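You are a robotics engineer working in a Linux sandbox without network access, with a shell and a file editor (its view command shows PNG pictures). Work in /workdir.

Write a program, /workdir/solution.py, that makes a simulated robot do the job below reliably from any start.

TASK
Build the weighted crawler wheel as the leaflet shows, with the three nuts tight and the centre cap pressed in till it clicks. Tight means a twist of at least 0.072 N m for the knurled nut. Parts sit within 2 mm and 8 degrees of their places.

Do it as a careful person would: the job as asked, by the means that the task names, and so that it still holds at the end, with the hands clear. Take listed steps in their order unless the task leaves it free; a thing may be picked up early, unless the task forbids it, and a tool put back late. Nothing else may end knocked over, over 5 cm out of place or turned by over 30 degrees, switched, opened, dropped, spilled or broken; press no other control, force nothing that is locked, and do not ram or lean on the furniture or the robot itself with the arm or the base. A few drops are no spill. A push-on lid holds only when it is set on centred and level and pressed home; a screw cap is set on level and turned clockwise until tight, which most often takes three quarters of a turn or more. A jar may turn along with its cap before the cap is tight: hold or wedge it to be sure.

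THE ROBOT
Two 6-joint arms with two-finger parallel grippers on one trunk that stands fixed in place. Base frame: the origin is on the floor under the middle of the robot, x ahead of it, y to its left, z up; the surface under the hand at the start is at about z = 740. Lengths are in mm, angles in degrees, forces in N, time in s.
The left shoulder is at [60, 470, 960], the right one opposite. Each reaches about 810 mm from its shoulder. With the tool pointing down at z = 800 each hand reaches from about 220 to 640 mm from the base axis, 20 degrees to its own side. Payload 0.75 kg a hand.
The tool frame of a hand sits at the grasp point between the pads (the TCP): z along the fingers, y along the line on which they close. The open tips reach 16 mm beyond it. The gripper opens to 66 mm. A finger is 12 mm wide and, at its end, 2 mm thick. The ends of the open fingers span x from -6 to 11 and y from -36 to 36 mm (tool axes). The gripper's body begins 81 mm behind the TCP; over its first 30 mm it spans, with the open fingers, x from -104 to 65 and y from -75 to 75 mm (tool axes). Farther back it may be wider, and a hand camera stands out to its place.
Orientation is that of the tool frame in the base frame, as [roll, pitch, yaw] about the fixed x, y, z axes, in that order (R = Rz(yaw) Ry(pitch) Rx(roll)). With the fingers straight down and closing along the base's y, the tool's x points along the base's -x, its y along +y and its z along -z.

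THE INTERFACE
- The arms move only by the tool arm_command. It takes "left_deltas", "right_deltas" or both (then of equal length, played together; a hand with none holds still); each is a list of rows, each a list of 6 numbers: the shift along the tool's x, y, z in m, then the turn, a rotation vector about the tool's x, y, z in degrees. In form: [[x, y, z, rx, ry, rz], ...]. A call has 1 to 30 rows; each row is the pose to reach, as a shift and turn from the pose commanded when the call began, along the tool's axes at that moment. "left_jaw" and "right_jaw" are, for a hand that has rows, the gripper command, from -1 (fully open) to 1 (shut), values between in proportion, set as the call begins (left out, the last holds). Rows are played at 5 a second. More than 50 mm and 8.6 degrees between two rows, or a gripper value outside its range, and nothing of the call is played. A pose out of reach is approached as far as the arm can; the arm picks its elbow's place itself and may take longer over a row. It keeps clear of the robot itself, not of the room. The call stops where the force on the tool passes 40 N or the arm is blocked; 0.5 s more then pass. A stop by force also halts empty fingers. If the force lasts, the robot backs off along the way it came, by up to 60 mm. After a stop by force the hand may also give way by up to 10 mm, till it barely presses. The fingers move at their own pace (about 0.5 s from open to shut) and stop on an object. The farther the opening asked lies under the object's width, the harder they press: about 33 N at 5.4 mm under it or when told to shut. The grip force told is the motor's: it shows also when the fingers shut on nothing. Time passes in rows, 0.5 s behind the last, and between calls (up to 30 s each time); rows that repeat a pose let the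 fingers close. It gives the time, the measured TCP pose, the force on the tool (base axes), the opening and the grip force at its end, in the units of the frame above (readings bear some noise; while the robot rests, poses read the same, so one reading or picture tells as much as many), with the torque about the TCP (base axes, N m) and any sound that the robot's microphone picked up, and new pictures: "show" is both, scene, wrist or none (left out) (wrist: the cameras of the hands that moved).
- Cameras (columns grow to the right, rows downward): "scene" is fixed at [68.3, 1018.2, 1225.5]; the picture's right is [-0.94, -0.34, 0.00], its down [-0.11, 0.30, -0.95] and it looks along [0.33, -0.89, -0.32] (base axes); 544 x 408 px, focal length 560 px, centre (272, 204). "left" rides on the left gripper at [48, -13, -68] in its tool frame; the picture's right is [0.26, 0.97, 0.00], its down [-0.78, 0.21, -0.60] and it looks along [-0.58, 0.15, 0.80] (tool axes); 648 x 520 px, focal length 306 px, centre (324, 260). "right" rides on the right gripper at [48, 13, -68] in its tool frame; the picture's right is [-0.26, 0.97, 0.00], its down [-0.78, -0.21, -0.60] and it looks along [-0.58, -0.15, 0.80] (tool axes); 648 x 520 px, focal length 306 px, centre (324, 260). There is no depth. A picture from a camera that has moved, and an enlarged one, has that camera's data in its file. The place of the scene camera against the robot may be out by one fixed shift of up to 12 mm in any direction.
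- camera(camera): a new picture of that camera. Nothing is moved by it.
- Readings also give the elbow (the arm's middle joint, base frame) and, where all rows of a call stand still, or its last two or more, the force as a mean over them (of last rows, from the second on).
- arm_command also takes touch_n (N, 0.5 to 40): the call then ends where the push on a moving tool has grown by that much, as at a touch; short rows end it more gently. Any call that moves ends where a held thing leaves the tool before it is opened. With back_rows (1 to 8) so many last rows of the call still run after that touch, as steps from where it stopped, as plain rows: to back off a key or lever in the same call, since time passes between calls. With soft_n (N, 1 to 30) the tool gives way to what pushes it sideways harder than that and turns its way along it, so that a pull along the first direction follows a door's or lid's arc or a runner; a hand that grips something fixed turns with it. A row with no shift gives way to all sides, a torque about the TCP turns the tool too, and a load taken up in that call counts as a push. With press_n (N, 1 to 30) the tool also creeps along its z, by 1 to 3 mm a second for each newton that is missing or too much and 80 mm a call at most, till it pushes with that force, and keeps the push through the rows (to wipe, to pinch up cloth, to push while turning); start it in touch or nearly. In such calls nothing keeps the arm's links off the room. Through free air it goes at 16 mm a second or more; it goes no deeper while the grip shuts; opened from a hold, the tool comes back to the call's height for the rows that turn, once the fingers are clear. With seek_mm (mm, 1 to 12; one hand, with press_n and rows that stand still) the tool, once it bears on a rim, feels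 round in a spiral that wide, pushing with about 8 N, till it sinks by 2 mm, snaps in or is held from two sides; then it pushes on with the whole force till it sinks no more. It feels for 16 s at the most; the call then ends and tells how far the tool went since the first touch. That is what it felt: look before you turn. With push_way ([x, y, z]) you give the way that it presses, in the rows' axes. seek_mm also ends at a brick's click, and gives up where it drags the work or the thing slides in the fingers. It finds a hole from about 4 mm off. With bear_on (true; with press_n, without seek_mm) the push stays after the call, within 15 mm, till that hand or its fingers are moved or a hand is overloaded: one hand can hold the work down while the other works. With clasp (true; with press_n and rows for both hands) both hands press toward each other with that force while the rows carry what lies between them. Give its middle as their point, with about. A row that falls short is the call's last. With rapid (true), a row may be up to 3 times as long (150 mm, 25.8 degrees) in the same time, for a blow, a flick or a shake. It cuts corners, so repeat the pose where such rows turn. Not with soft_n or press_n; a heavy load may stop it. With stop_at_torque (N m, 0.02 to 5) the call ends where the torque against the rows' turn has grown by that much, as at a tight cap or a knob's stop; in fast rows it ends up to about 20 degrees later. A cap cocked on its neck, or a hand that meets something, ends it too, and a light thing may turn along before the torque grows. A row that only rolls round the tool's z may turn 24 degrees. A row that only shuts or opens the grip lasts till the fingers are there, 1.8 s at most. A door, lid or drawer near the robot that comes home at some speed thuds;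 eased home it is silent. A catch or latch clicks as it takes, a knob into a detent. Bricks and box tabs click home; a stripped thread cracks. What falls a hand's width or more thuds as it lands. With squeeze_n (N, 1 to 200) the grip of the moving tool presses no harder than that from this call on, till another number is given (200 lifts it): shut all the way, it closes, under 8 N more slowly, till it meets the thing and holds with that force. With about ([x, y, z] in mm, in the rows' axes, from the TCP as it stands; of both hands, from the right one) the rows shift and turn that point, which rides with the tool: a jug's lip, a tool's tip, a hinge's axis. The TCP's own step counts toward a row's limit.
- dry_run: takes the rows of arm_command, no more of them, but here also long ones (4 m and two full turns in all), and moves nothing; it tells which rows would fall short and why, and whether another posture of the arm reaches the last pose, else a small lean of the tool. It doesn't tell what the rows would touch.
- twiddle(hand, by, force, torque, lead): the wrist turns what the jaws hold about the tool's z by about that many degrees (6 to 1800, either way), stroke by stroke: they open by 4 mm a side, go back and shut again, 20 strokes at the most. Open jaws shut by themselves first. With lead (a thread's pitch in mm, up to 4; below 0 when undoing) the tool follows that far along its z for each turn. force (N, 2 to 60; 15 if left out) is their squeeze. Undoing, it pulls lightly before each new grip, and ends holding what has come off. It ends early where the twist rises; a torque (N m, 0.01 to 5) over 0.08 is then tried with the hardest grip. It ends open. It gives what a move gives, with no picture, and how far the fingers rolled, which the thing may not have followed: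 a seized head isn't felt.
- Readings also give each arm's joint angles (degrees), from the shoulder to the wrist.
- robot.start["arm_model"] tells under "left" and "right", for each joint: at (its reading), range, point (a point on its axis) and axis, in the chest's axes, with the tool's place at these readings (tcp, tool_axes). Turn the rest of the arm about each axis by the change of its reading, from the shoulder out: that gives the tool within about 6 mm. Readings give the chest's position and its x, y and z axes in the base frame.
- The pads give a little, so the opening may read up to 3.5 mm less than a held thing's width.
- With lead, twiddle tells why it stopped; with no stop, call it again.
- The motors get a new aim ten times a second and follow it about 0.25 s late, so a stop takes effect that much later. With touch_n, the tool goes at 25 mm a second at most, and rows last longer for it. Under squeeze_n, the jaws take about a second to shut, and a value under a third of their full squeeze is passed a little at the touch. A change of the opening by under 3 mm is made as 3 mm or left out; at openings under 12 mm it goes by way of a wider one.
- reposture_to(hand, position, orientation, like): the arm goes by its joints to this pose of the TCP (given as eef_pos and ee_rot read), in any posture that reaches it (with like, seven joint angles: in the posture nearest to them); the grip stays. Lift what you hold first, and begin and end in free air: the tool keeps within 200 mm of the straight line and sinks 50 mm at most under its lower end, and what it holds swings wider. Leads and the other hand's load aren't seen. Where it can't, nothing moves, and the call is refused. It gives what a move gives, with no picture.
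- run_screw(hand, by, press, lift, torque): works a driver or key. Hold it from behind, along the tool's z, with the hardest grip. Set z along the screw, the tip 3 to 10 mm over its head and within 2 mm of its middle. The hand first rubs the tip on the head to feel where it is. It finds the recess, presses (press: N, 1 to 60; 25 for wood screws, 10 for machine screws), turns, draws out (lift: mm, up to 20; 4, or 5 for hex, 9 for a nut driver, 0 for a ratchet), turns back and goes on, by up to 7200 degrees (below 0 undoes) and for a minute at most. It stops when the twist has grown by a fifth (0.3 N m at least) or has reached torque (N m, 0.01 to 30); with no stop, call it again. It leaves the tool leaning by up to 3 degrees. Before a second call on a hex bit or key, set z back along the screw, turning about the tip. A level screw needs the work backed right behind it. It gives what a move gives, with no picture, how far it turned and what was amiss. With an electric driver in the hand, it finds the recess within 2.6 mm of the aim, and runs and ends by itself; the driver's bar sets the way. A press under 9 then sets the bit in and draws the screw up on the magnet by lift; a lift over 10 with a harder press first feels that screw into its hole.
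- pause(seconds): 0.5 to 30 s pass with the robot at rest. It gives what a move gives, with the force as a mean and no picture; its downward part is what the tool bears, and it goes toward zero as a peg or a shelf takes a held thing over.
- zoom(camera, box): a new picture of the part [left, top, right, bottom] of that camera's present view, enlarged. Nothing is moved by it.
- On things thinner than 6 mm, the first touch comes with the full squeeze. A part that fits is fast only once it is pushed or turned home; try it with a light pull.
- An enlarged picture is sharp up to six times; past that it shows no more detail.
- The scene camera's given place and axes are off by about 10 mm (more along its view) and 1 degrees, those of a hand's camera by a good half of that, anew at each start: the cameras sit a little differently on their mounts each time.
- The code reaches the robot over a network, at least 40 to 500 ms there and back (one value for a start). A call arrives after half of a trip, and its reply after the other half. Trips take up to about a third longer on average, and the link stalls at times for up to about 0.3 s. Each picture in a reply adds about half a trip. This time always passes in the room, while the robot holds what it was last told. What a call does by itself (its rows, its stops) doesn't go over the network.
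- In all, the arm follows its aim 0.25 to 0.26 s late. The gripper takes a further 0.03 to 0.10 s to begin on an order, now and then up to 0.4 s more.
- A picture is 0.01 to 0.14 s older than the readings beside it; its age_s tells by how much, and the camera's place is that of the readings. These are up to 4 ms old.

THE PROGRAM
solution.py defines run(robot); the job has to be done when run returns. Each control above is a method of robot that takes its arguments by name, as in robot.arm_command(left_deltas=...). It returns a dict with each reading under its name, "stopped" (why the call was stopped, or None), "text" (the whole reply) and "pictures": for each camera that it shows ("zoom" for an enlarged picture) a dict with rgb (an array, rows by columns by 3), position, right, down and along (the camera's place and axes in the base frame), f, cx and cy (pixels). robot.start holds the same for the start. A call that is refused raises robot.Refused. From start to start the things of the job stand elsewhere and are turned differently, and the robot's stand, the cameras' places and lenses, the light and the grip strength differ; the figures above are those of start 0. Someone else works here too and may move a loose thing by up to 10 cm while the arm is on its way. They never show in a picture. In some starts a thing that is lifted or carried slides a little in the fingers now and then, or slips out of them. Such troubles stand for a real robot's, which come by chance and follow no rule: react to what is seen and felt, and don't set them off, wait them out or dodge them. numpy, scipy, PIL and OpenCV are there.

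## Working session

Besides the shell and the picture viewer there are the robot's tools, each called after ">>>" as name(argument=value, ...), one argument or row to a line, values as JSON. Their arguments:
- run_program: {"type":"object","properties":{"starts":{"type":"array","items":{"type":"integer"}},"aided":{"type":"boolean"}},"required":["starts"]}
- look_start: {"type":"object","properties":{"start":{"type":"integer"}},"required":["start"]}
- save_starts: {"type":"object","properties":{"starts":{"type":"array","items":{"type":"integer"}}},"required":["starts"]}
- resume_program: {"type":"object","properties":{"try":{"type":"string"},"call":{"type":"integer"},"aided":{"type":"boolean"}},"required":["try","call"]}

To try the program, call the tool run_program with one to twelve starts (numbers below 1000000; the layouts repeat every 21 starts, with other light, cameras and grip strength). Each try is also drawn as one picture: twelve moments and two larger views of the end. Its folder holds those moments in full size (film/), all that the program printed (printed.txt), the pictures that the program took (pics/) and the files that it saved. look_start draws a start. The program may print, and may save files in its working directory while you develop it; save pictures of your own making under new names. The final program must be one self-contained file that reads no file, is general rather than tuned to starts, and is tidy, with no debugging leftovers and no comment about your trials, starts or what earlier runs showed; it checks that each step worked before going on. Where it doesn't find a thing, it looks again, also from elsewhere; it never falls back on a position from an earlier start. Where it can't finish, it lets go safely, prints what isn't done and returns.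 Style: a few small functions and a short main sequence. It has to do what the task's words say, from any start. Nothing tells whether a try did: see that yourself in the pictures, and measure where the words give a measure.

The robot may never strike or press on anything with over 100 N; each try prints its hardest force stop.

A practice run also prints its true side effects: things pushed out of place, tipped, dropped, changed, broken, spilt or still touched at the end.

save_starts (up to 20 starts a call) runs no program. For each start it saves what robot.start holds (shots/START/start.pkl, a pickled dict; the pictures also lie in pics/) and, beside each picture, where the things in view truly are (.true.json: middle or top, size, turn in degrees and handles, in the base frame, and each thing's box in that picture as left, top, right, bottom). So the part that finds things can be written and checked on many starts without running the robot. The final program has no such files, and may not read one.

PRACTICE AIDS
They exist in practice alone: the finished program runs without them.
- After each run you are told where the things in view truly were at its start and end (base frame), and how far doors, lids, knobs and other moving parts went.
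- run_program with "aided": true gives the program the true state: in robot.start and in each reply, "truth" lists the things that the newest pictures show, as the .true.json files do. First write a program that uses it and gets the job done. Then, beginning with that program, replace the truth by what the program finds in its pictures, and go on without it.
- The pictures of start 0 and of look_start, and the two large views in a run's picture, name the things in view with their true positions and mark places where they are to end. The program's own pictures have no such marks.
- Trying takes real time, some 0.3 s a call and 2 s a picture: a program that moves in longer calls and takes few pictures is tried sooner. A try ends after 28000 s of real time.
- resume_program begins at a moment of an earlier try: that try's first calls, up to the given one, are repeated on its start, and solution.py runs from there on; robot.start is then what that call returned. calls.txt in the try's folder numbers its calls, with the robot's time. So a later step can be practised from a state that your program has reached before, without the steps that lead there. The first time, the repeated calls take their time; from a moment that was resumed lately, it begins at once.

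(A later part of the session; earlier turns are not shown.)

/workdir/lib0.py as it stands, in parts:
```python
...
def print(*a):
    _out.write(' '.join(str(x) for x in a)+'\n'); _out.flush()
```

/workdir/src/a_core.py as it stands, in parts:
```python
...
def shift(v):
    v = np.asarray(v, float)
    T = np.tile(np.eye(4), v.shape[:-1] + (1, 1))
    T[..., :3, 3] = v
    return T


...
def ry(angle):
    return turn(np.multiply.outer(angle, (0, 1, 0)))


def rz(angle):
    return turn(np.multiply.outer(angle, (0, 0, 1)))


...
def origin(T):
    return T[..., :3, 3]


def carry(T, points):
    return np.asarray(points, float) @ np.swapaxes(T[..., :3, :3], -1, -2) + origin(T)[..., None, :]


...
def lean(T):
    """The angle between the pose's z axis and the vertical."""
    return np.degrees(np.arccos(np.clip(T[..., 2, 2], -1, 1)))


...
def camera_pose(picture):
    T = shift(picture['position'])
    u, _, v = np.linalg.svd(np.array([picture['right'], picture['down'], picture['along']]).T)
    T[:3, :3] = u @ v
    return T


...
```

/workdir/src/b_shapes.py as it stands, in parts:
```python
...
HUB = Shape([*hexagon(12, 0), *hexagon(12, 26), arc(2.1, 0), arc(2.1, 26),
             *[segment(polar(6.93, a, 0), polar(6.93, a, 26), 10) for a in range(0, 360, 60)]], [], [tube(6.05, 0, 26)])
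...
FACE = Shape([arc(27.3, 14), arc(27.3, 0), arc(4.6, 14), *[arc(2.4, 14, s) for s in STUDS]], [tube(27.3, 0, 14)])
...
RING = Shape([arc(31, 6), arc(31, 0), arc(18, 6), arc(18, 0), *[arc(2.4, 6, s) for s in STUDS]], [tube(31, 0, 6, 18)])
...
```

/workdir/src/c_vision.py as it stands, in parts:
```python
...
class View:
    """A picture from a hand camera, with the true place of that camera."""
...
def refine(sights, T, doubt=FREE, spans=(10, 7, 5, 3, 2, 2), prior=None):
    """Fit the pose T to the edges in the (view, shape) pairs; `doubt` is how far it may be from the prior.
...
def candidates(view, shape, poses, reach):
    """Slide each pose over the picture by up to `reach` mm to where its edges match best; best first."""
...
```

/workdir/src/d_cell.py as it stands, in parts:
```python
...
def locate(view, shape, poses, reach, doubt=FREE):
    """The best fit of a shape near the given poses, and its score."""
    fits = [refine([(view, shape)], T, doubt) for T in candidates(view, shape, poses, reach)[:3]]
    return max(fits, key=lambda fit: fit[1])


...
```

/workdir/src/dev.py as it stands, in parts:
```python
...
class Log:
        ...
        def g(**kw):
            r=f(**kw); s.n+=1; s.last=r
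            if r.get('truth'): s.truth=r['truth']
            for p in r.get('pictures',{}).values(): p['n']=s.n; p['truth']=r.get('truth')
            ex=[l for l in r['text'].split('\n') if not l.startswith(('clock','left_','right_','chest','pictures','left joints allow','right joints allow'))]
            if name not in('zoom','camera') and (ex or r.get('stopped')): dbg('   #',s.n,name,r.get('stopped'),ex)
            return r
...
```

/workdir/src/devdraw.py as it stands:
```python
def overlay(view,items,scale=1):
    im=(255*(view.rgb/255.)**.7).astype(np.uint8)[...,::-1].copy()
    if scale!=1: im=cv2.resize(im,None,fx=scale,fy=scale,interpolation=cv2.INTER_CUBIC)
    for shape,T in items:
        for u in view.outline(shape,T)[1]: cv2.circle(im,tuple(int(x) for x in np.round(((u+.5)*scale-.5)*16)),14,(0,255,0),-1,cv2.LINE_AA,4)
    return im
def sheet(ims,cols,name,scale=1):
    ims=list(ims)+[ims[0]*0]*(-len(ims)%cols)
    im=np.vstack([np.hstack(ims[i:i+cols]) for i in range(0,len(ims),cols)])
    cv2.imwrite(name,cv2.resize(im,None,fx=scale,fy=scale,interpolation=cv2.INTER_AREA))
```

>>> run_program(
  starts=[34,36,38,29,47,31],
  aided=true,
)

```text
start 34: the program ran to its end; ended at 321 s after 134 calls; force stops 0; side effects: none; picture: runs/014_start34/film.png
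truly, at the start (base frame, mm): wheel barrel middle [542.0, -44.0, 765.0], turned -77.0 degrees; brass slug middle [508.0, 219.0, 762.0], turned -91.0 degrees; brass slug middle [530.0, 26.0, 755.0], turned -67.0 degrees; brass slug middle [365.0, 49.0, 755.0], turned -43.0 degrees; brass slug middle [475.0, 39.0, 755.0], turned 38.0 degrees; brass slug middle [584.0, 283.0, 762.0], turned -179.0 degrees; brass slug middle [398.0, 188.0, 745.0], turned 88.0 degrees; hex hub middle [402.0, 306.0, 746.0], turned 85.0 degrees; spoked face middle [616.0, 129.0, 754.0], turned 158.0 degrees; crawler tyre middle [664.0, -352.0, 767.0], turned -87.0 degrees; bead ring middle [460.0, -196.0, 757.0], turned -90.0 degrees; knurled nut middle [395.0, -222.0, 746.0], turned -90.0 degrees; knurled nut middle [496.0, -298.0, 752.0], turned 173.0 degrees; knurled nut middle [566.0, -351.0, 752.0], turned 153.0 degrees; centre cap middle [618.0, -110.0, 748.0], turned -136.0 degrees; wheel tyre board middle [528.0, -251.0, 747.0], turned -90.0 degrees
truly, at the end (base frame, mm): wheel barrel middle [542.0, -44.0, 765.0], turned -77.0 degrees; brass slug middle [508.0, 219.0, 762.0], turned -91.0 degrees; brass slug middle [530.0, 26.0, 755.0], turned -67.0 degrees; brass slug middle [365.0, 49.0, 755.0], turned -43.0 degrees; brass slug middle [475.0, 39.0, 755.0], turned 38.0 degrees; brass slug middle [584.0, 283.0, 762.0], turned -179.0 degrees; brass slug middle [398.0, 188.0, 745.0], turned 88.0 degrees; hex hub middle [402.0, 306.0, 746.0], turned 85.0 degrees; spoked face middle [616.0, 129.0, 754.0], turned 158.0 degrees; crawler tyre middle [664.0, -352.0, 767.0], turned -87.0 degrees; bead ring middle [460.0, -196.0, 757.0], turned -90.0 degrees; knurled nut middle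 [395.0, -222.0, 746.0], turned -90.0 degrees; knurled nut middle [496.0, -298.0, 752.0], turned 173.0 degrees; knurled nut middle [566.0, -351.0, 752.0], turned 153.0 degrees; centre cap middle [618.0, -110.0, 748.0], turned -136.0 degrees; wheel tyre board middle [528.0, -251.0, 747.0], turned -90.0 degrees

start 36: the program ran to its end; ended at 327 s after 135 calls; force stops 0; side effects: none; picture: runs/014_start36/film.png
truly, at the start (base frame, mm): wheel barrel middle [530.0, -42.0, 765.0], turned -82.0 degrees; brass slug middle [498.0, 179.0, 762.0], turned -90.0 degrees; brass slug middle [574.0, 180.0, 762.0], turned -24.0 degrees; brass slug middle [324.0, 45.0, 755.0], turned -116.0 degrees; brass slug middle [642.0, 31.0, 755.0], turned 8.0 degrees; brass slug middle [467.0, -66.0, 755.0], turned -70.0 degrees; brass slug middle [548.0, 301.0, 745.0], turned -1.0 degrees; hex hub middle [468.0, -120.0, 753.0], turned -153.0 degrees; spoked face middle [658.0, 222.0, 752.0], turned -149.0 degrees; crawler tyre middle [584.0, -239.0, 768.0], turned 161.0 degrees; bead ring middle [457.0, -243.0, 757.0], turned -92.0 degrees; knurled nut middle [647.0, -89.0, 745.0], turned -111.0 degrees; knurled nut middle [452.0, -296.0, 752.0], turned -56.0 degrees; knurled nut middle [577.0, -119.0, 745.0], turned -136.0 degrees; centre cap middle [517.0, -467.0, 750.0], turned 75.0 degrees; wheel weight board middle [528.0, 169.0, 747.0], turned -90.0 degrees
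truly, at the end (base frame, mm): wheel barrel middle [530.0, -42.0, 765.0], turned -82.0 degrees; brass slug middle [498.0, 179.0, 762.0], turned -90.0 degrees; brass slug middle [574.0, 180.0, 762.0], turned -24.0 degrees; brass slug middle [324.0, 45.0, 755.0], turned -116.0 degrees; brass slug middle [642.0, 31.0, 755.0], turned 8.0 degrees; brass slug middle [467.0, -66.0, 755.0], turned -70.0 degrees; brass slug middle [548.0, 301.0, 745.0], turned -1.0 degrees; hex hub middle [468.0, -120.0, 753.0], turned -153.0 degrees; spoked face middle [658.0, 222.0, 752.0], turned -149.0 degrees; crawler tyre middle [584.0, -239.0, 768.0], turned 161.0 degrees; bead ring middle [457.0, -243.0, 757.0], turned -92.0 degrees; knurled nut middle [647.0, -89.0, 745.0], turned -111.0 degrees; knurled nut middle [452.0, -296.0, 752.0], turned -56.0 degrees; knurled nut middle [577.0, -119.0, 745.0], turned -136.0 degrees; centre cap middle [517.0, -467.0, 750.0], turned 75.0 degrees; wheel tyre board middle [523.0, -300.0, 747.0], turned -92.0 degrees

start 38: the program ran to its end; ended at 336 s after 132 calls; force stops 0; side effects: none; picture: runs/014_start38/film.png
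truly, at the start (base frame, mm): wheel barrel middle [565.0, 8.0, 765.0], turned -73.0 degrees; brass slug middle [500.0, 239.0, 762.0], turned -90.0 degrees; brass slug middle [283.0, 169.0, 755.0], turned -20.0 degrees; brass slug middle [475.0, 117.0, 762.0], turned -164.0 degrees; brass slug middle [606.0, 302.0, 762.0], turned 90.0 degrees; brass slug middle [437.0, 46.0, 755.0], turned -57.0 degrees; brass slug middle [468.0, 368.0, 745.0], turned 180.0 degrees; hex hub middle [390.0, 355.0, 753.0], turned 10.0 degrees; spoked face middle [608.0, 184.0, 754.0], turned -77.0 degrees; crawler tyre middle [574.0, -226.0, 768.0], turned -90.0 degrees; bead ring middle [460.0, -196.0, 757.0], turned -90.0 degrees; knurled nut middle [370.0, 23.0, 745.0], turned 42.0 degrees; knurled nut middle [603.0, -382.0, 745.0], turned -39.0 degrees; knurled nut middle [653.0, -129.0, 746.0], turned 139.0 degrees; centre cap middle [573.0, -98.0, 748.0], turned 100.0 degrees; wheel tyre board middle [528.0, -251.0, 747.0], turned -90.0 degrees
truly, at the end (base frame, mm): wheel barrel middle [565.0, 8.0, 765.0], turned -73.0 degrees; brass slug middle [500.0, 239.0, 762.0], turned -90.0 degrees; brass slug middle [283.0, 169.0, 755.0], turned -20.0 degrees; brass slug middle [475.0, 117.0, 762.0], turned -164.0 degrees; brass slug middle [606.0, 302.0, 762.0], turned 90.0 degrees; brass slug middle [437.0, 46.0, 755.0], turned -57.0 degrees; brass slug middle [468.0, 368.0, 745.0], turned 180.0 degrees; hex hub middle [390.0, 355.0, 753.0], turned 10.0 degrees; spoked face middle [608.0, 184.0, 754.0], turned -77.0 degrees; crawler tyre middle [574.0, -226.0, 768.0], turned -90.0 degrees; bead ring middle [460.0, -196.0, 757.0], turned -90.0 degrees; knurled nut middle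 [370.0, 23.0, 745.0], turned 42.0 degrees; knurled nut middle [653.0, -129.0, 746.0], turned 139.0 degrees; centre cap middle [573.0, -98.0, 748.0], turned 100.0 degrees; wheel tyre board middle [528.0, -251.0, 747.0], turned -90.0 degrees; orange phase lead middle [603.0, -459.0, 750.0]

start 29: the program ran to its end; ended at 362 s after 141 calls; force stops 0; side effects: none; picture: runs/014_start29/film.png
truly, at the start (base frame, mm): wheel barrel middle [543.0, -44.0, 765.0], turned -107.0 degrees; brass slug middle [501.0, 214.0, 762.0], turned -90.0 degrees; brass slug middle [436.0, 25.0, 755.0], turned -40.0 degrees; brass slug middle [451.0, 339.0, 745.0], turned 1.0 degrees; brass slug middle [607.0, -67.0, 755.0], turned -110.0 degrees; brass slug middle [646.0, 133.0, 762.0], turned -26.0 degrees; brass slug middle [428.0, 189.0, 762.0], turned -125.0 degrees; hex hub middle [604.0, 288.0, 760.0], turned -41.0 degrees; spoked face middle [412.0, 106.0, 752.0], turned -146.0 degrees; crawler tyre middle [577.0, -312.0, 768.0], turned 0.0 degrees; bead ring middle [435.0, -189.0, 757.0], turned -89.0 degrees; knurled nut middle [455.0, -249.0, 752.0], turned 91.0 degrees; knurled nut middle [388.0, -249.0, 752.0], turned 82.0 degrees; knurled nut middle [426.0, -55.0, 745.0], turned -22.0 degrees; centre cap middle [386.0, 38.0, 748.0], turned -22.0 degrees; wheel tyre board middle [504.0, -244.0, 747.0], turned -89.0 degrees
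truly, at the end (base frame, mm): wheel barrel middle [543.0, -44.0, 765.0], turned -107.0 degrees; brass slug middle [501.0, 214.0, 762.0], turned -90.0 degrees; brass slug middle [436.0, 25.0, 755.0], turned -40.0 degrees; brass slug middle [451.0, 339.0, 745.0], turned 1.0 degrees; brass slug middle [607.0, -67.0, 755.0], turned -110.0 degrees; brass slug middle [646.0, 133.0, 762.0], turned -26.0 degrees; brass slug middle [428.0, 189.0, 762.0], turned -125.0 degrees; hex hub middle [604.0, 288.0, 760.0], turned -41.0 degrees; spoked face middle [340.0, 105.0, 747.0], turned -148.0 degrees; crawler tyre middle [577.0, -312.0, 768.0], turned 0.0 degrees; bead ring middle [435.0, -189.0, 757.0], turned -89.0 degrees; knurled nut middle [426.0, -55.0, 745.0], turned -22.0 degrees; centre cap middle [386.0, 38.0, 748.0], turned -22.0 degrees; wheel tyre board middle [504.0, -244.0, 747.0], turned -89.0 degrees; blue phase lead middle [604.0, 417.0, 750.0]; wheel weight board middle [531.0, 204.0, 747.0], turned -90.0 degrees

start 47: the program crashed; ended at 248 s after 115 calls; force stops 0; side effects: none; picture: runs/014_start47/film.png
truly, at the start (base frame, mm): wheel barrel middle [524.0, -23.0, 765.0], turned -103.0 degrees; brass slug middle [499.0, 232.0, 762.0], turned -88.0 degrees; brass slug middle [624.0, 112.0, 762.0], turned 79.0 degrees; brass slug middle [595.0, 174.0, 762.0], turned 79.0 degrees; brass slug middle [598.0, 138.0, 762.0], turned -52.0 degrees; brass slug middle [582.0, 215.0, 762.0], turned 132.0 degrees; brass slug middle [335.0, 83.0, 755.0], turned -79.0 degrees; hex hub middle [644.0, 218.0, 760.0], turned -72.0 degrees; spoked face middle [387.0, 19.0, 747.0], turned -104.0 degrees; crawler tyre middle [574.0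, -226.0, 768.0], turned -90.0 degrees; bead ring middle [460.0, -196.0, 757.0], turned -90.0 degrees; knurled nut middle [488.0, -247.0, 752.0], turned 88.0 degrees; knurled nut middle [507.0, -312.0, 752.0], turned -70.0 degrees; knurled nut middle [398.0, -353.0, 746.0], turned -89.0 degrees; centre cap middle [551.0, -378.0, 748.0], turned -94.0 degrees; wheel tyre board middle [528.0, -251.0, 747.0], turned -90.0 degrees
truly, at the end (base frame, mm): wheel barrel middle [524.0, -23.0, 765.0], turned -103.0 degrees; brass slug middle [499.0, 232.0, 762.0], turned -88.0 degrees; brass slug middle [595.0, 174.0, 762.0], turned 79.0 degrees; brass slug middle [582.0, 215.0, 762.0], turned 132.0 degrees; brass slug middle [335.0, 83.0, 755.0], turned -79.0 degrees; hex hub middle [644.0, 218.0, 760.0], turned -72.0 degrees; spoked face middle [387.0, 19.0, 747.0], turned -104.0 degrees; crawler tyre middle [574.0, -226.0, 768.0], turned -90.0 degrees; bead ring middle [460.0, -196.0, 757.0], turned -90.0 degrees; knurled nut middle [488.0, -247.0, 752.0], turned 88.0 degrees; knurled nut middle [507.0, -312.0, 752.0], turned -70.0 degrees; knurled nut middle [398.0, -353.0, 746.0], turned -89.0 degrees; centre cap middle [551.0, -378.0, 748.0], turned -94.0 degrees; wheel tyre board middle [528.0, -251.0, 747.0], turned -90.0 degrees; orange phase lead middle [604.0, -459.0, 750.0]; second lead board middle [628.0, -459.0, 743.0], turned -90.0 degrees
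Traceback (most recent call last):
  File "solution.py", line 659, in run
    travel(c,a,vp[i]); out.append(pack(snap(a,t['centre'],W),kind=t['name'],t=t))
    ~~~~~~^^^^^^^^^^^
  File "solution.py", line 531, in travel
    return arm.follow(np.clip(way, LOWEST - 3, HIGHEST + 2), **options)
           ~~~~~~~~~~^^^^^^^^^^^^^^^^^^^^^^^^^^^^^^^^^^^^^^^^^^^^^^^^^^
  File "solution.py", line 215, in follow
    return self.play(rows, **options)
           ~~~~~~~~~^^^^^^^^^^^^^^^^^
  File "solution.py", line 199, in play
    reply = self.note(self.robot.arm_command(**options))
                      ~~~~~~~~~~~~~~~~~~~~~~^^^^^^^^^^^
  File "solution.py", line 626, in g
    r=f(**kw); s.n+=1; s.last=r
Refused: row 1 steps farther than a row can; nothing moved

start 31: the program crashed; ended at 252 s after 113 calls; force stops 0; side effects: none; picture: runs/014_start31/film.png
truly, at the start (base frame, mm): wheel barrel middle [553.0, 1.0, 765.0], turned -70.0 degrees; brass slug middle [498.0, 229.0, 762.0], turned -90.0 degrees; brass slug middle [529.0, 295.0, 762.0], turned -154.0 degrees; brass slug middle [436.0, 382.0, 755.0], turned -153.0 degrees; brass slug middle [557.0, 117.0, 762.0], turned 171.0 degrees; brass slug middle [516.0, -104.0, 755.0], turned 175.0 degrees; brass slug middle [451.0, 301.0, 762.0], turned -70.0 degrees; hex hub middle [370.0, 132.0, 753.0], turned -16.0 degrees; spoked face middle [385.0, 228.0, 751.0], turned -122.0 degrees; crawler tyre middle [574.0, -226.0, 768.0], turned -90.0 degrees; bead ring middle [460.0, -196.0, 757.0], turned -90.0 degrees; knurled nut middle [742.0, -277.0, 745.0], turned 122.0 degrees; knurled nut middle [374.0, -408.0, 745.0], turned -59.0 degrees; knurled nut middle [557.0, -78.0, 745.0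], turned -142.0 degrees; centre cap middle [620.0, -378.0, 748.0], turned 31.0 degrees; wheel weight board middle [528.0, 219.0, 747.0], turned -90.0 degrees
truly, at the end (base frame, mm): wheel barrel middle [553.0, 1.0, 765.0], turned -70.0 degrees; brass slug middle [498.0, 229.0, 762.0], turned -90.0 degrees; brass slug middle [529.0, 295.0, 762.0], turned -154.0 degrees; brass slug middle [436.0, 382.0, 755.0], turned -153.0 degrees; brass slug middle [557.0, 117.0, 762.0], turned 171.0 degrees; brass slug middle [516.0, -104.0, 755.0], turned 175.0 degrees; brass slug middle [451.0, 301.0, 762.0], turned -70.0 degrees; hex hub middle [370.0, 132.0, 753.0], turned -16.0 degrees; spoked face middle [385.0, 228.0, 751.0], turned -122.0 degrees; crawler tyre middle [574.0, -226.0, 768.0], turned -90.0 degrees; bead ring middle [460.0, -196.0, 757.0], turned -90.0 degrees; wheel tyre board middle [528.0, -251.0, 747.0], turned -90.0 degrees; wheel weight board middle [528.0, 219.0, 747.0], turned -90.0 degrees; blue phase lead middle [604.0, 417.0, 750.0]; yellow phase lead middle [603.0, 507.0, 750.0]; first lead board middle [628.0, 462.0, 743.0], turned -90.0 degrees
Traceback (most recent call last):
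  File "solution.py", line 659, in run
    travel(c,a,vp[i]); out.append(pack(snap(a,t['centre'],W),kind=t['name'],t=t))
    ~~~~~~^^^^^^^^^^^
  File "solution.py", line 526, in travel
    arm.line(raised(cell, arm, arm.pose), 20)
    ~~~~~~~~^^^^^^^^^^^^^^^^^^^^^^^^^^^^^^^^^
  File "solution.py", line 222, in line
    return self.follow(self.joints(np.array([moved(here, step * k / count, origin(here))
           ~~~~~~~~~~~^^^^^^^^^^^^^^^^^^^^^^^^^^^^^^^^^^^^^^^^^^^^^^^^^^^^^^^^^^^^^^^^^^
  File "solution.py", line 215, in follow
    return self.play(rows, **options)
           ~~~~~~~~~^^^^^^^^^^^^^^^^^
  File "solution.py", line 199, in play
    reply = self.note(self.robot.arm_command(**options))
                      ~~~~~~~~~~~~~~~~~~~~~~^^^^^^^^^^^
  File "solution.py", line 626, in g
    r=f(**kw); s.n+=1; s.last=r
Refused: row 7 steps farther than a row can; nothing moved
```

```bash
cd /workdir; cat runs/014_start34/dbg.txt | cut -c1-220; for s in 36 38 29 47 31; do echo == $s; grep -v rms runs/014_start$s/dbg.txt | cut -c1-150 | awk '/barrel/{printf "%s ",$3; next}{print}'; grep rms runs/014_start$s/dbg.txt | tail -1; done
```

```text
mount 0.97 [-7.55 -1.21  6.45]
mount 0.98 [-1.74  8.07 -3.29]
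barrel left 0.90 [542.63 -47.5  743.18] 1.26
   rms 0.02 [ 0.   -0.07  0.36 -0.28  0.82 -0.36 -0.   -0.01  0.02 -0.    0.01  0.  ] [536.02 -45.19  12.06]
barrel left 0.92 [536.47 -46.67 740.97] 0.05
   rms 0.38 [-0.   -0.16  0.79 -0.49  0.73 -0.09 -0.   -0.13 -0.02 -0.14  0.01 -0.  ] [534.73 -45.32  11.96]
barrel left 0.93 [535.85 -44.57 740.79] 0.51
   rms 0.68 [ 0.    0.21  0.39 -0.58  0.67 -0.11 -0.   -0.17 -0.13 -0.04  0.41 -0.  ] [536.05 -46.96  12.07]
barrel left 0.88 [536.85 -47.12 741.  ] 0.33
   rms 0.80 [-0.    0.5  -0.02 -0.61  0.77 -0.11 -0.   -0.13 -0.35 -0.05  0.28  0.  ] [537.39 -48.27  12.13]
barrel left 0.91 [538.59 -47.4  740.42] 0.39
   rms 0.89 [-0.    0.17  0.13 -0.59  0.82 -0.26 -0.    0.01 -0.3  -0.11  0.3  -0.  ] [537.31 -47.47  12.23]
barrel left 0.92 [538.11 -47.06 740.61] 0.26
   rms 0.86 [ 0.    0.26  0.19 -0.54  0.88 -0.36  0.   -0.06 -0.41 -0.03  0.23 -0.  ] [537.4  -47.12  12.31]
barrel right 0.89 [533.27 -45.98 738.49] 7.41
   rms 0.80 [ 2.71  0.32 -0.12 -6.57 -1.61 -2.7  -0.    0.05 -0.01 -0.   -0.02 -0.  ] [543.11 -41.81  12.94]
barrel right 0.91 [541.45 -39.87 739.18] 0.33
   rms 0.81 [ 2.43  0.97 -0.67 -5.98 -1.56 -3.57 -0.   -0.16 -0.23  0.01  0.12 -0.  ] [545.38 -39.96  13.27]
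barrel right 0.93 [545.76 -36.67 742.76] 0.81
   rms 0.85 [ 2.31  1.07 -0.27 -5.66 -1.51 -4.03  0.   -0.38 -0.46  0.31 -1.16 -0.  ] [545.08 -40.5   13.31]
barrel right 0.87 [543.06 -40.73 738.55] 0.28
   rms 0.91 [ 2.23  0.84 -0.25 -5.47 -1.63 -4.19 -0.   -0.26 -0.3  -0.15 -0.48 -0.  ] [544.95 -40.83  13.35]
barrel right 0.69 [544.5  -40.9  739.83] 0.91
   rms 1.06 [ 2.22  0.53 -0.03 -5.5  -1.72 -4.11  0.   -0.19 -0.08  0.03 -0.31  0.  ] [544.02 -41.94  13.31]
barrel right 0.92 [544.73 -42.07 740.13] 0.28
   rms 1.04 [ 2.23  0.58 -0.03 -5.52 -1.71 -4.13  0.   -0.23 -0.1   0.06 -0.2  -0.  ] [544.07 -42.    13.34]
== 36
mount 0.97 [ 0.44 -2.2  -5.14]
mount 0.97 [0.4  1.85 0.33]
0.91 0.94 0.89 0.94 0.79 0.92 0.86 0.69 0.90 0.92 0.90 0.92    rms 0.89 [-0.02  0.26 -0.38  1.34 -2.07 -0.71  0.   -0.21  0.07 -0.02  0.02  0.  ] [536.37 -38.25   8.53]
== 38
mount 0.98 [ 1.62  1.2  -5.89]
mount 0.98 [-1.19 -1.32  4.86]
0.90 0.93 0.93 0.93 0.90 0.92 0.87 0.86 0.67 0.92 0.87 0.91    rms 0.81 [-1.17 -0.26  0.29  1.88 -0.7  -1.48 -0.    0.01 -0.32  0.12  0.72  0.  ] [572.89   3.54  16.17]
== 29
mount 0.98 [-6.9  -0.02  0.42]
mount 0.98 [ 2.19  4.31 -8.91]
0.89 0.92 0.92 0.88 0.91 0.91 0.91 0.90 0.94 0.85 0.66 0.93    rms 0.98 [-0.6  -0.06 -0.11  0.11  2.08 -0.11 -0.   -0.01 -0.13  0.74  0.15 -0.  ] [541.67 -49.79 101.81]
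== 47
mount 0.98 [ 12.11  -2.22 -14.27]
mount 0.98 [ 9.12 -0.38 -9.18]
0.93 0.92 0.87 0.89 0.92 0.91 0.93 0.87 0.78 0.95 0.85 0.92    # 111 arm_command None ["right hand out of reach, approached as far as the arm can: row 4 (row 4: the arm would meet the robot's body; short by 3.0
   # 112 arm_command None ["right hand out of reach, approached as far as the arm can: row 1 (row 1: the arm would meet the robot's body; short by 3.0
   rms 0.90 [-0.25  0.12  0.01  1.25  0.92 -4.45  0.   -0.03 -0.38  0.24  0.11 -0.  ] [520.1  -21.12 106.86]
== 31
mount 0.98 [ 1.8  -1.04 -2.68]
mount 0.95 [-8.78  0.31  5.24]
0.90 0.94 0.91 0.91 0.92 0.91 0.90 0.85 0.93 0.85 0.91 0.93    # 108 arm_command None ["right hand out of reach, approached as far as the arm can: row 11 (row 11: the arm would meet the robot's body; short by 1
   # 111 arm_command None ["right hand out of reach, approached as far as the arm can: row 16 (row 16: the arm would meet the robot's body; short by 8
   rms 0.59 [ 1.32  0.98 -0.87 -1.81 -0.82 -1.04 -0.   -0.42  0.14  0.08  0.26  0.  ] [553.37   6.32  21.08]
```

```bash
cd /workdir && grep '#' runs/014_start47/dbg.txt runs/014_start31/dbg.txt; sed -n '108,116p' runs/014_start47/calls.txt | cut -c1-300; ls runs/014_start47/ runs/014_start47/film
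```

```text
runs/014_start47/dbg.txt:   # 111 arm_command None ["right hand out of reach, approached as far as the arm can: row 4 (row 4: the arm would meet the robot's body; short by 3.0 mm and 4.0 degrees)"]
runs/014_start47/dbg.txt:   # 112 arm_command None ["right hand out of reach, approached as far as the arm can: row 1 (row 1: the arm would meet the robot's body; short by 3.0 mm and 7.0 degrees)"]
runs/014_start31/dbg.txt:   # 108 arm_command None ["right hand out of reach, approached as far as the arm can: row 11 (row 11: the arm would meet the robot's body; short by 1.0 mm and 4.0 degrees)"]
runs/014_start31/dbg.txt:   # 111 arm_command None ["right hand out of reach, approached as far as the arm can: row 16 (row 16: the arm would meet the robot's body; short by 8.0 mm and 1.0 degrees)"]
108 238.2 s zoom
109 243.3 s arm_command
110 243.4 s zoom
111 244.8 s arm_command
112 245.6 s arm_command
113 247.6 s arm_command
114 247.7 s zoom
runs/014_start47/:
calls.txt
dbg.txt
film
film.png
pics
printed.txt
solution.py

runs/014_start47/film:
00_0s.png
01_24s.png
02_38s.png
03_60s.png
04_78s.png
05_91s.png
06_110s.png
07_126s.png
08_156s.png
09_194s.png
10_218s.png
11_248s.png
```

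View /workdir/runs/014_start47/film.png

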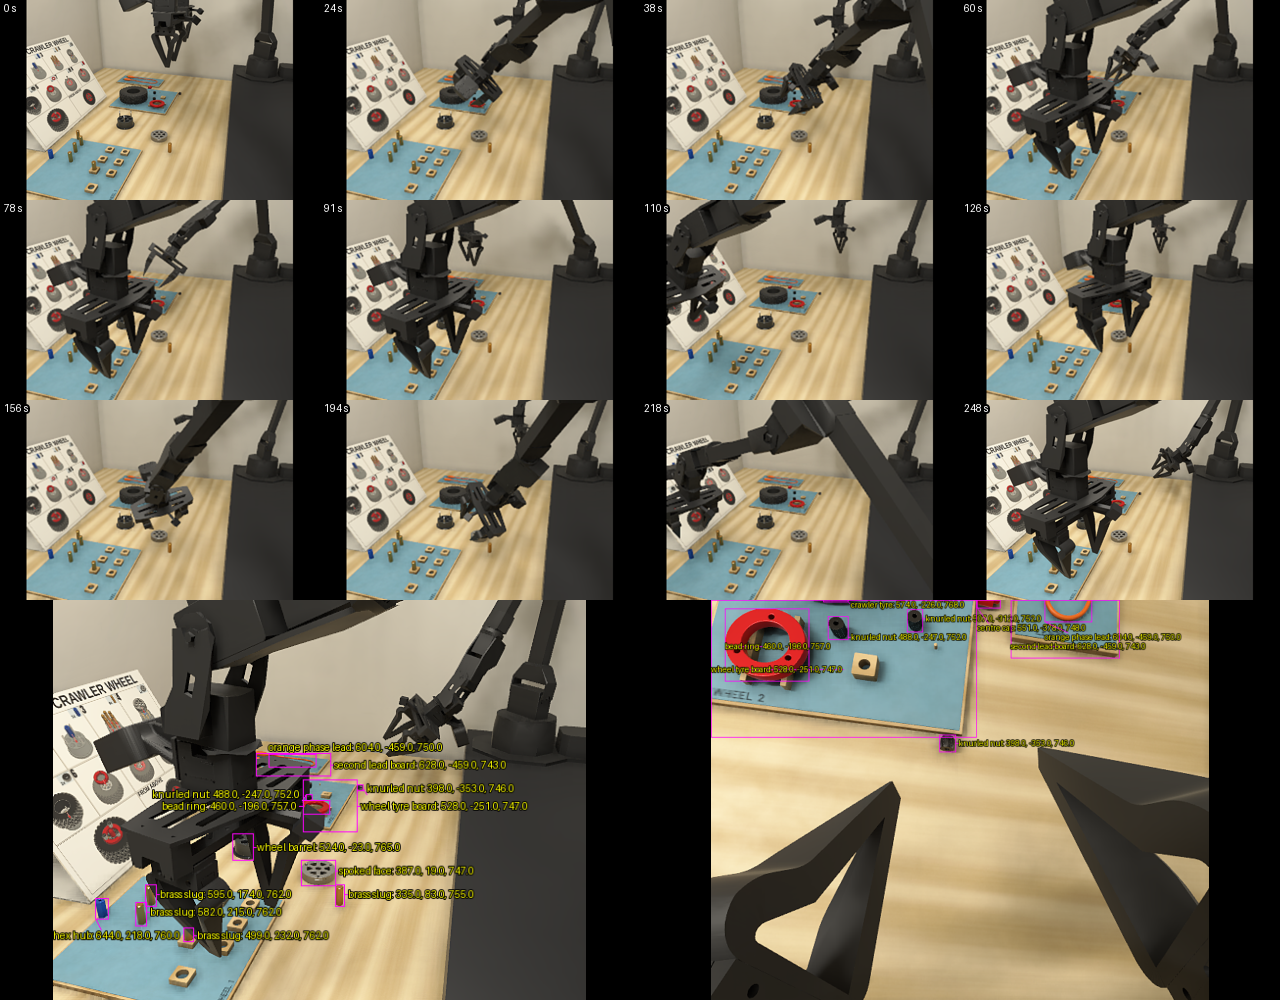

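```bash
cd /workdir && cat > o3.py <<'E'
for f in('a_core','b_shapes','c_vision','devdraw'): exec(open(f'src/{f}.py').read())
import pickle
np.set_printoptions(precision=2,suppress=True,linewidth=200)
A=[];b=[]
for s in range(21):
    p=pickle.load(open(f'shots/{s}/start.pkl','rb'))['pictures']['scene']; C=camera_pose(p); g=p['rgb'].astype(float).mean(2)
    for v in(380,400):
        row=g[v]; d=np.where((row[:-8]>110)&(row[4:-4]<85)&(row[8:]<85))[0]
        d=[u for u in d if row[u+4:u+40].max()<90]
        if not d: continue
        r=C[:3,:3]@[(d[-1]+2-p['cx'])/p['f'],(v-p['cy'])/p['f'],1]; o=origin(C)
        A.append([1,-r[0]/r[2]]); b.append(o[0]-o[2]*r[0]/r[2])
A=np.array(A);b=np.array(b); r=least_squares(lambda x:A@x-b,[200,800],loss='cauchy',f_scale=8); print(r.x,r.fun)
E
python3 o3.py
cat > dv.py <<'E'
for f in('a_core','b_shapes','c_vision','devdraw'): exec(open(f'src/{f}.py').read())
import pickle,glob,time
np.set_printoptions(precision=2,suppress=True,linewidth=200)
def unpack(d):
    v=View.__new__(View); v.__dict__.update(d); v.covers=[]; v.arm=type('A',(),dict(mount=d['mount'],side=d['side'])); return v
def dataset(pat='runs/014_*/data.pkl'):
    D={}
    for f in sorted(glob.glob(pat)):
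        d=pickle.load(open(f,'rb')); d['views']=[unpack(v) for v in d['views']]; D[f.split('start')[1].split('/')[0]]=d
    return D
SH={'brass slug':'SLUG','hex hub':'HUB','knurled nut':'NUT','centre cap':'CAP','spoked face':'FACE','bead ring':'RING','crawler tyre':'TYRE'}
def hyps(shape,c,lying):
    P=rz(np.arange(0,360,15))@ry(90) if lying else rz(np.arange(0,120,10) if shape in(FACE,RING) else np.arange(0,60,12) if shape is HUB else np.array([0]))
    if lying and shape is HUB: P=P@rz(30)
    return shift(c)@P@shift(-shape.middle)
E
cat > o4.py <<'E'
exec(open('dv.py').read())
D=dataset(); ims={}
for s,d in D.items():
    for v in d['views']:
        if v.kind=='survey': continue
        sh=globals()[SH[v.kind]]; T,sc=locate(v,sh,hyps(sh,v.t['centre'],v.t['tilt']>30),15) if 0 else max([refine([(v,sh)],T) for T in candidates(v,sh,hyps(sh,v.t['centre'],v.t['tilt']>30),15)[:3]],key=lambda f:f[1])
        c=carry(T,[sh.middle])[0]; v.T=T; v.sc=sc
        print(s,v.kind[:9],v.t['tilt'],'%.2f'%sc,c-v.t['centre'],'lean %.1f'%lean(T))
        ims.setdefault(v.kind,[]).append(overlay(v,[(sh,T)]))
for k,I in ims.items(): sheet(I[:12],4,'v/%s.png'%SH[k],.7)
E
python3 o4.py | sort -k2,3 -s
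```

```text
[182.34 806.48] [  7.28   6.69   6.76   7.15  15.37  15.68 -23.6  -23.25   3.19   3.81  -2.41  -2.01   2.98   2.77   2.27   2.92  -2.93  -3.15  -4.79  -4.96   1.03   1.71   4.08   3.7  -13.25 -13.04  -6.04  -6.73
  -4.12 -11.53 -11.56  -0.48  -0.32   2.44   3.19 -36.91 -24.07]
29 bead ring 0 0.69 [-2.79 -4.7  -0.75] lean 0.9
29 bead ring 0 0.56 [-2.55 -4.45 -1.8 ] lean 1.1
34 bead ring 0 0.70 [ 2.81  0.8  -1.69] lean 0.0
34 bead ring 0 0.70 [ 4.53  2.05 -1.29] lean 0.7
36 bead ring 0 0.68 [ 8.31  2.78 -0.69] lean 0.6
36 bead ring 0 0.66 [ 8.44  3.37 -1.15] lean 0.7
38 bead ring 0 0.71 [ 4.75 -3.26 -0.3 ] lean 0.5
38 bead ring 0 0.61 [ 6.11 -3.85 -2.02] lean 0.4
29 brass slu 90 0.85 [ 1.42 -5.    0.11] lean 89.5
29 brass slu 90 0.89 [ 2.26 -4.11  0.5 ] lean 89.8
29 brass slu 0 0.78 [-0.15 -3.18 -0.64] lean 0.3
29 brass slu 0 0.84 [ 0.93 -4.41  0.05] lean 0.9
29 brass slu 0 0.88 [-0.69 -6.06 -0.52] lean 0.4
29 brass slu 0 0.87 [-1.63 -5.86 -0.15] lean 0.2
34 brass slu 90 0.58 [ 1.34  0.29 -4.64] lean 93.4
34 brass slu 90 0.63 [ 0.78  3.77 -2.56] lean 88.2
34 brass slu 0 0.86 [ 0.38  2.05 -1.1 ] lean 0.4
34 brass slu 0 0.88 [ 1.94  1.7  -0.7 ] lean 0.2
36 brass slu 90 0.91 [1.41 5.2  0.64] lean 90.8
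36 brass slu 90 0.88 [ 1.42  3.69 -1.01] lean 90.3
36 brass slu 0 0.86 [5.42 5.57 0.52] lean 0.1
36 brass slu 0 0.87 [ 6.46  5.32 -0.72] lean 0.3
36 brass slu 0 0.89 [ 7.41  3.41 -1.2 ] lean 0.5
36 brass slu 0 0.90 [ 7.4   4.11 -0.95] lean 0.3
38 brass slu 90 0.86 [ 7.29 -5.16  0.07] lean 90.3
38 brass slu 90 0.88 [ 7.72 -4.7   0.41] lean 90.1
38 brass slu 0 0.84 [ 9.32 -4.1  -0.49] lean 0.3
38 brass slu 0 0.89 [ 7.2  -4.96 -1.95] lean 0.3
29 centre ca 90 0.62 [ 0.34 -3.84 -1.95] lean 86.1
29 centre ca 90 0.66 [ 1.09 -4.36 -3.18] lean 87.6
34 centre ca 90 0.66 [ 2.56  2.43 -1.87] lean 93.2
34 centre ca 90 0.61 [ 2.88  1.88 -2.23] lean 89.4
36 centre ca 47 0.18 [ 0.35  5.08 20.11] lean 75.5
36 centre ca 47 0.39 [ 9.93  2.29 -2.23] lean 112.7
38 centre ca 90 0.60 [ 5.81 -4.17  0.11] lean 91.2
38 centre ca 90 0.66 [ 5.27 -2.93  0.57] lean 89.6
29 crawler t 0 0.39 [-4.36 -1.29 -4.24] lean 4.2
29 crawler t 0 0.63 [-5.02 -4.32  2.7 ] lean 3.4
29 crawler t 0 0.60 [-4.9  -4.05  3.61] lean 2.7
34 crawler t 8 0.42 [ 0.47  1.26 -3.65] lean 1.7
34 crawler t 8 0.49 [ 2.25  2.6  -3.58] lean 0.6
34 crawler t 8 0.45 [ 1.89  1.1  -1.56] lean 4.6
36 crawler t 0 0.60 [7.26 3.56 2.08] lean 2.7
36 crawler t 0 0.59 [7.39 4.83 2.15] lean 3.3
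36 crawler t 0 0.57 [8.25 2.84 1.64] lean 3.4
38 crawler t 0 0.59 [ 3.92 -4.91  1.84] lean 3.0
38 crawler t 0 0.58 [ 4.43 -5.12 -1.41] lean 2.5
38 crawler t 0 0.62 [ 3.77 -4.04  2.01] lean 2.7
29 hex hub 0 0.71 [ 4.67 -7.77 -0.97] lean 0.6
29 hex hub 0 0.82 [ 3.25 -6.48 -1.17] lean 0.2
34 hex hub 90 0.77 [ 0.09  0.63 -3.47] lean 91.2
34 hex hub 90 0.91 [-0.31  1.92 -3.46] lean 91.8
36 hex hub 0 0.75 [ 6.64  3.21 -1.23] lean 1.3
36 hex hub 0 0.72 [ 7.32  4.08 -1.29] lean 0.7
38 hex hub 0 0.82 [ 7.23 -2.09 -2.93] lean 0.9
38 hex hub 0 0.75 [ 7.04 -4.12 -1.63] lean 0.5
29 knurled n 0 0.78 [-4.25 -3.95  1.33] lean 0.4
29 knurled n 0 0.74 [-3.1  -6.17  1.44] lean 2.4
29 knurled n 0 0.76 [-2.86 -4.44  0.23] lean 0.3
29 knurled n 0 0.76 [-1.73 -4.38 -2.48] lean 5.0
29 knurled n 0 0.75 [-1.79 -4.46 -0.59] lean 1.6
29 knurled n 0 0.68 [-1.31 -1.76 -5.05] lean 2.5
34 knurled n 90 0.81 [ 2.81 -0.36 -6.57] lean 89.6
34 knurled n 90 0.77 [ 4.43  4.41 -6.2 ] lean 90.3
34 knurled n 0 0.74 [ 4.92  0.94 -3.07] lean 2.0
34 knurled n 0 0.69 [ 6.05  1.36 -1.69] lean 0.9
34 knurled n 0 0.76 [ 4.34  1.09 -2.63] lean 0.4
34 knurled n 0 0.76 [ 4.18  2.14 -1.61] lean 2.1
36 knurled n 0 0.75 [ 9.58  3.17 -2.85] lean 1.6
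36 knurled n 0 0.78 [ 8.49  3.11 -0.77] lean 0.8
36 knurled n 0 0.74 [ 7.03  4.35 -0.15] lean 0.8
36 knurled n 0 0.78 [7.24 4.47 0.06] lean 0.9
36 knurled n 0 0.76 [ 8.33  7.57 -1.55] lean 1.8
36 knurled n 0 0.70 [7.96 5.02 0.53] lean 2.8
38 knurled n 0 0.74 [ 7.45 -2.72 -0.11] lean 5.2
38 knurled n 0 0.76 [ 9.08 -8.42 -7.19] lean 4.4
38 knurled n 90 0.65 [11.03 -1.31 -8.06] lean 85.8
38 knurled n 90 0.71 [10.62 -4.07 -6.72] lean 84.2
38 knurled n 0 0.74 [ 3.05 -4.65  1.14] lean 0.2
38 knurled n 0 0.77 [ 3.4  -5.29  0.56] lean 0.2
29 spoked fa 11 0.72 [-0.74 -4.38 -0.64] lean 10.1
29 spoked fa 11 0.15 [  8.55   5.42 -13.9 ] lean 6.5
34 spoked fa 0 0.76 [-0.87  2.07 -1.01] lean 0.3
34 spoked fa 0 0.70 [ 0.69  3.48 -1.82] lean 0.2
36 spoked fa 11 0.58 [ 1.9   7.19 -0.38] lean 5.3
36 spoked fa 11 0.58 [2.34 4.99 0.2 ] lean 6.7
38 spoked fa 0 0.82 [ 7.12 -4.49  0.77] lean 0.5
38 spoked fa 0 0.79 [ 6.92 -4.96  1.8 ] lean 0.2
```

```bash
cd /workdir && python3 - <<'E'
import cv2,numpy as np
I=[cv2.imread(f'v/{k}.png') for k in('NUT','CAP','HUB')]
cv2.imwrite('v/a.png',np.vstack([I[0][:728],I[1][:728]]))
I=[cv2.imread(f'v/{k}.png') for k in('TYRE','FACE','RING')]
cv2.imwrite('v/b.png',np.vstack([I[0][:728],I[1][:364],I[2][:364]]))
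E
```

```text
(no output)
```

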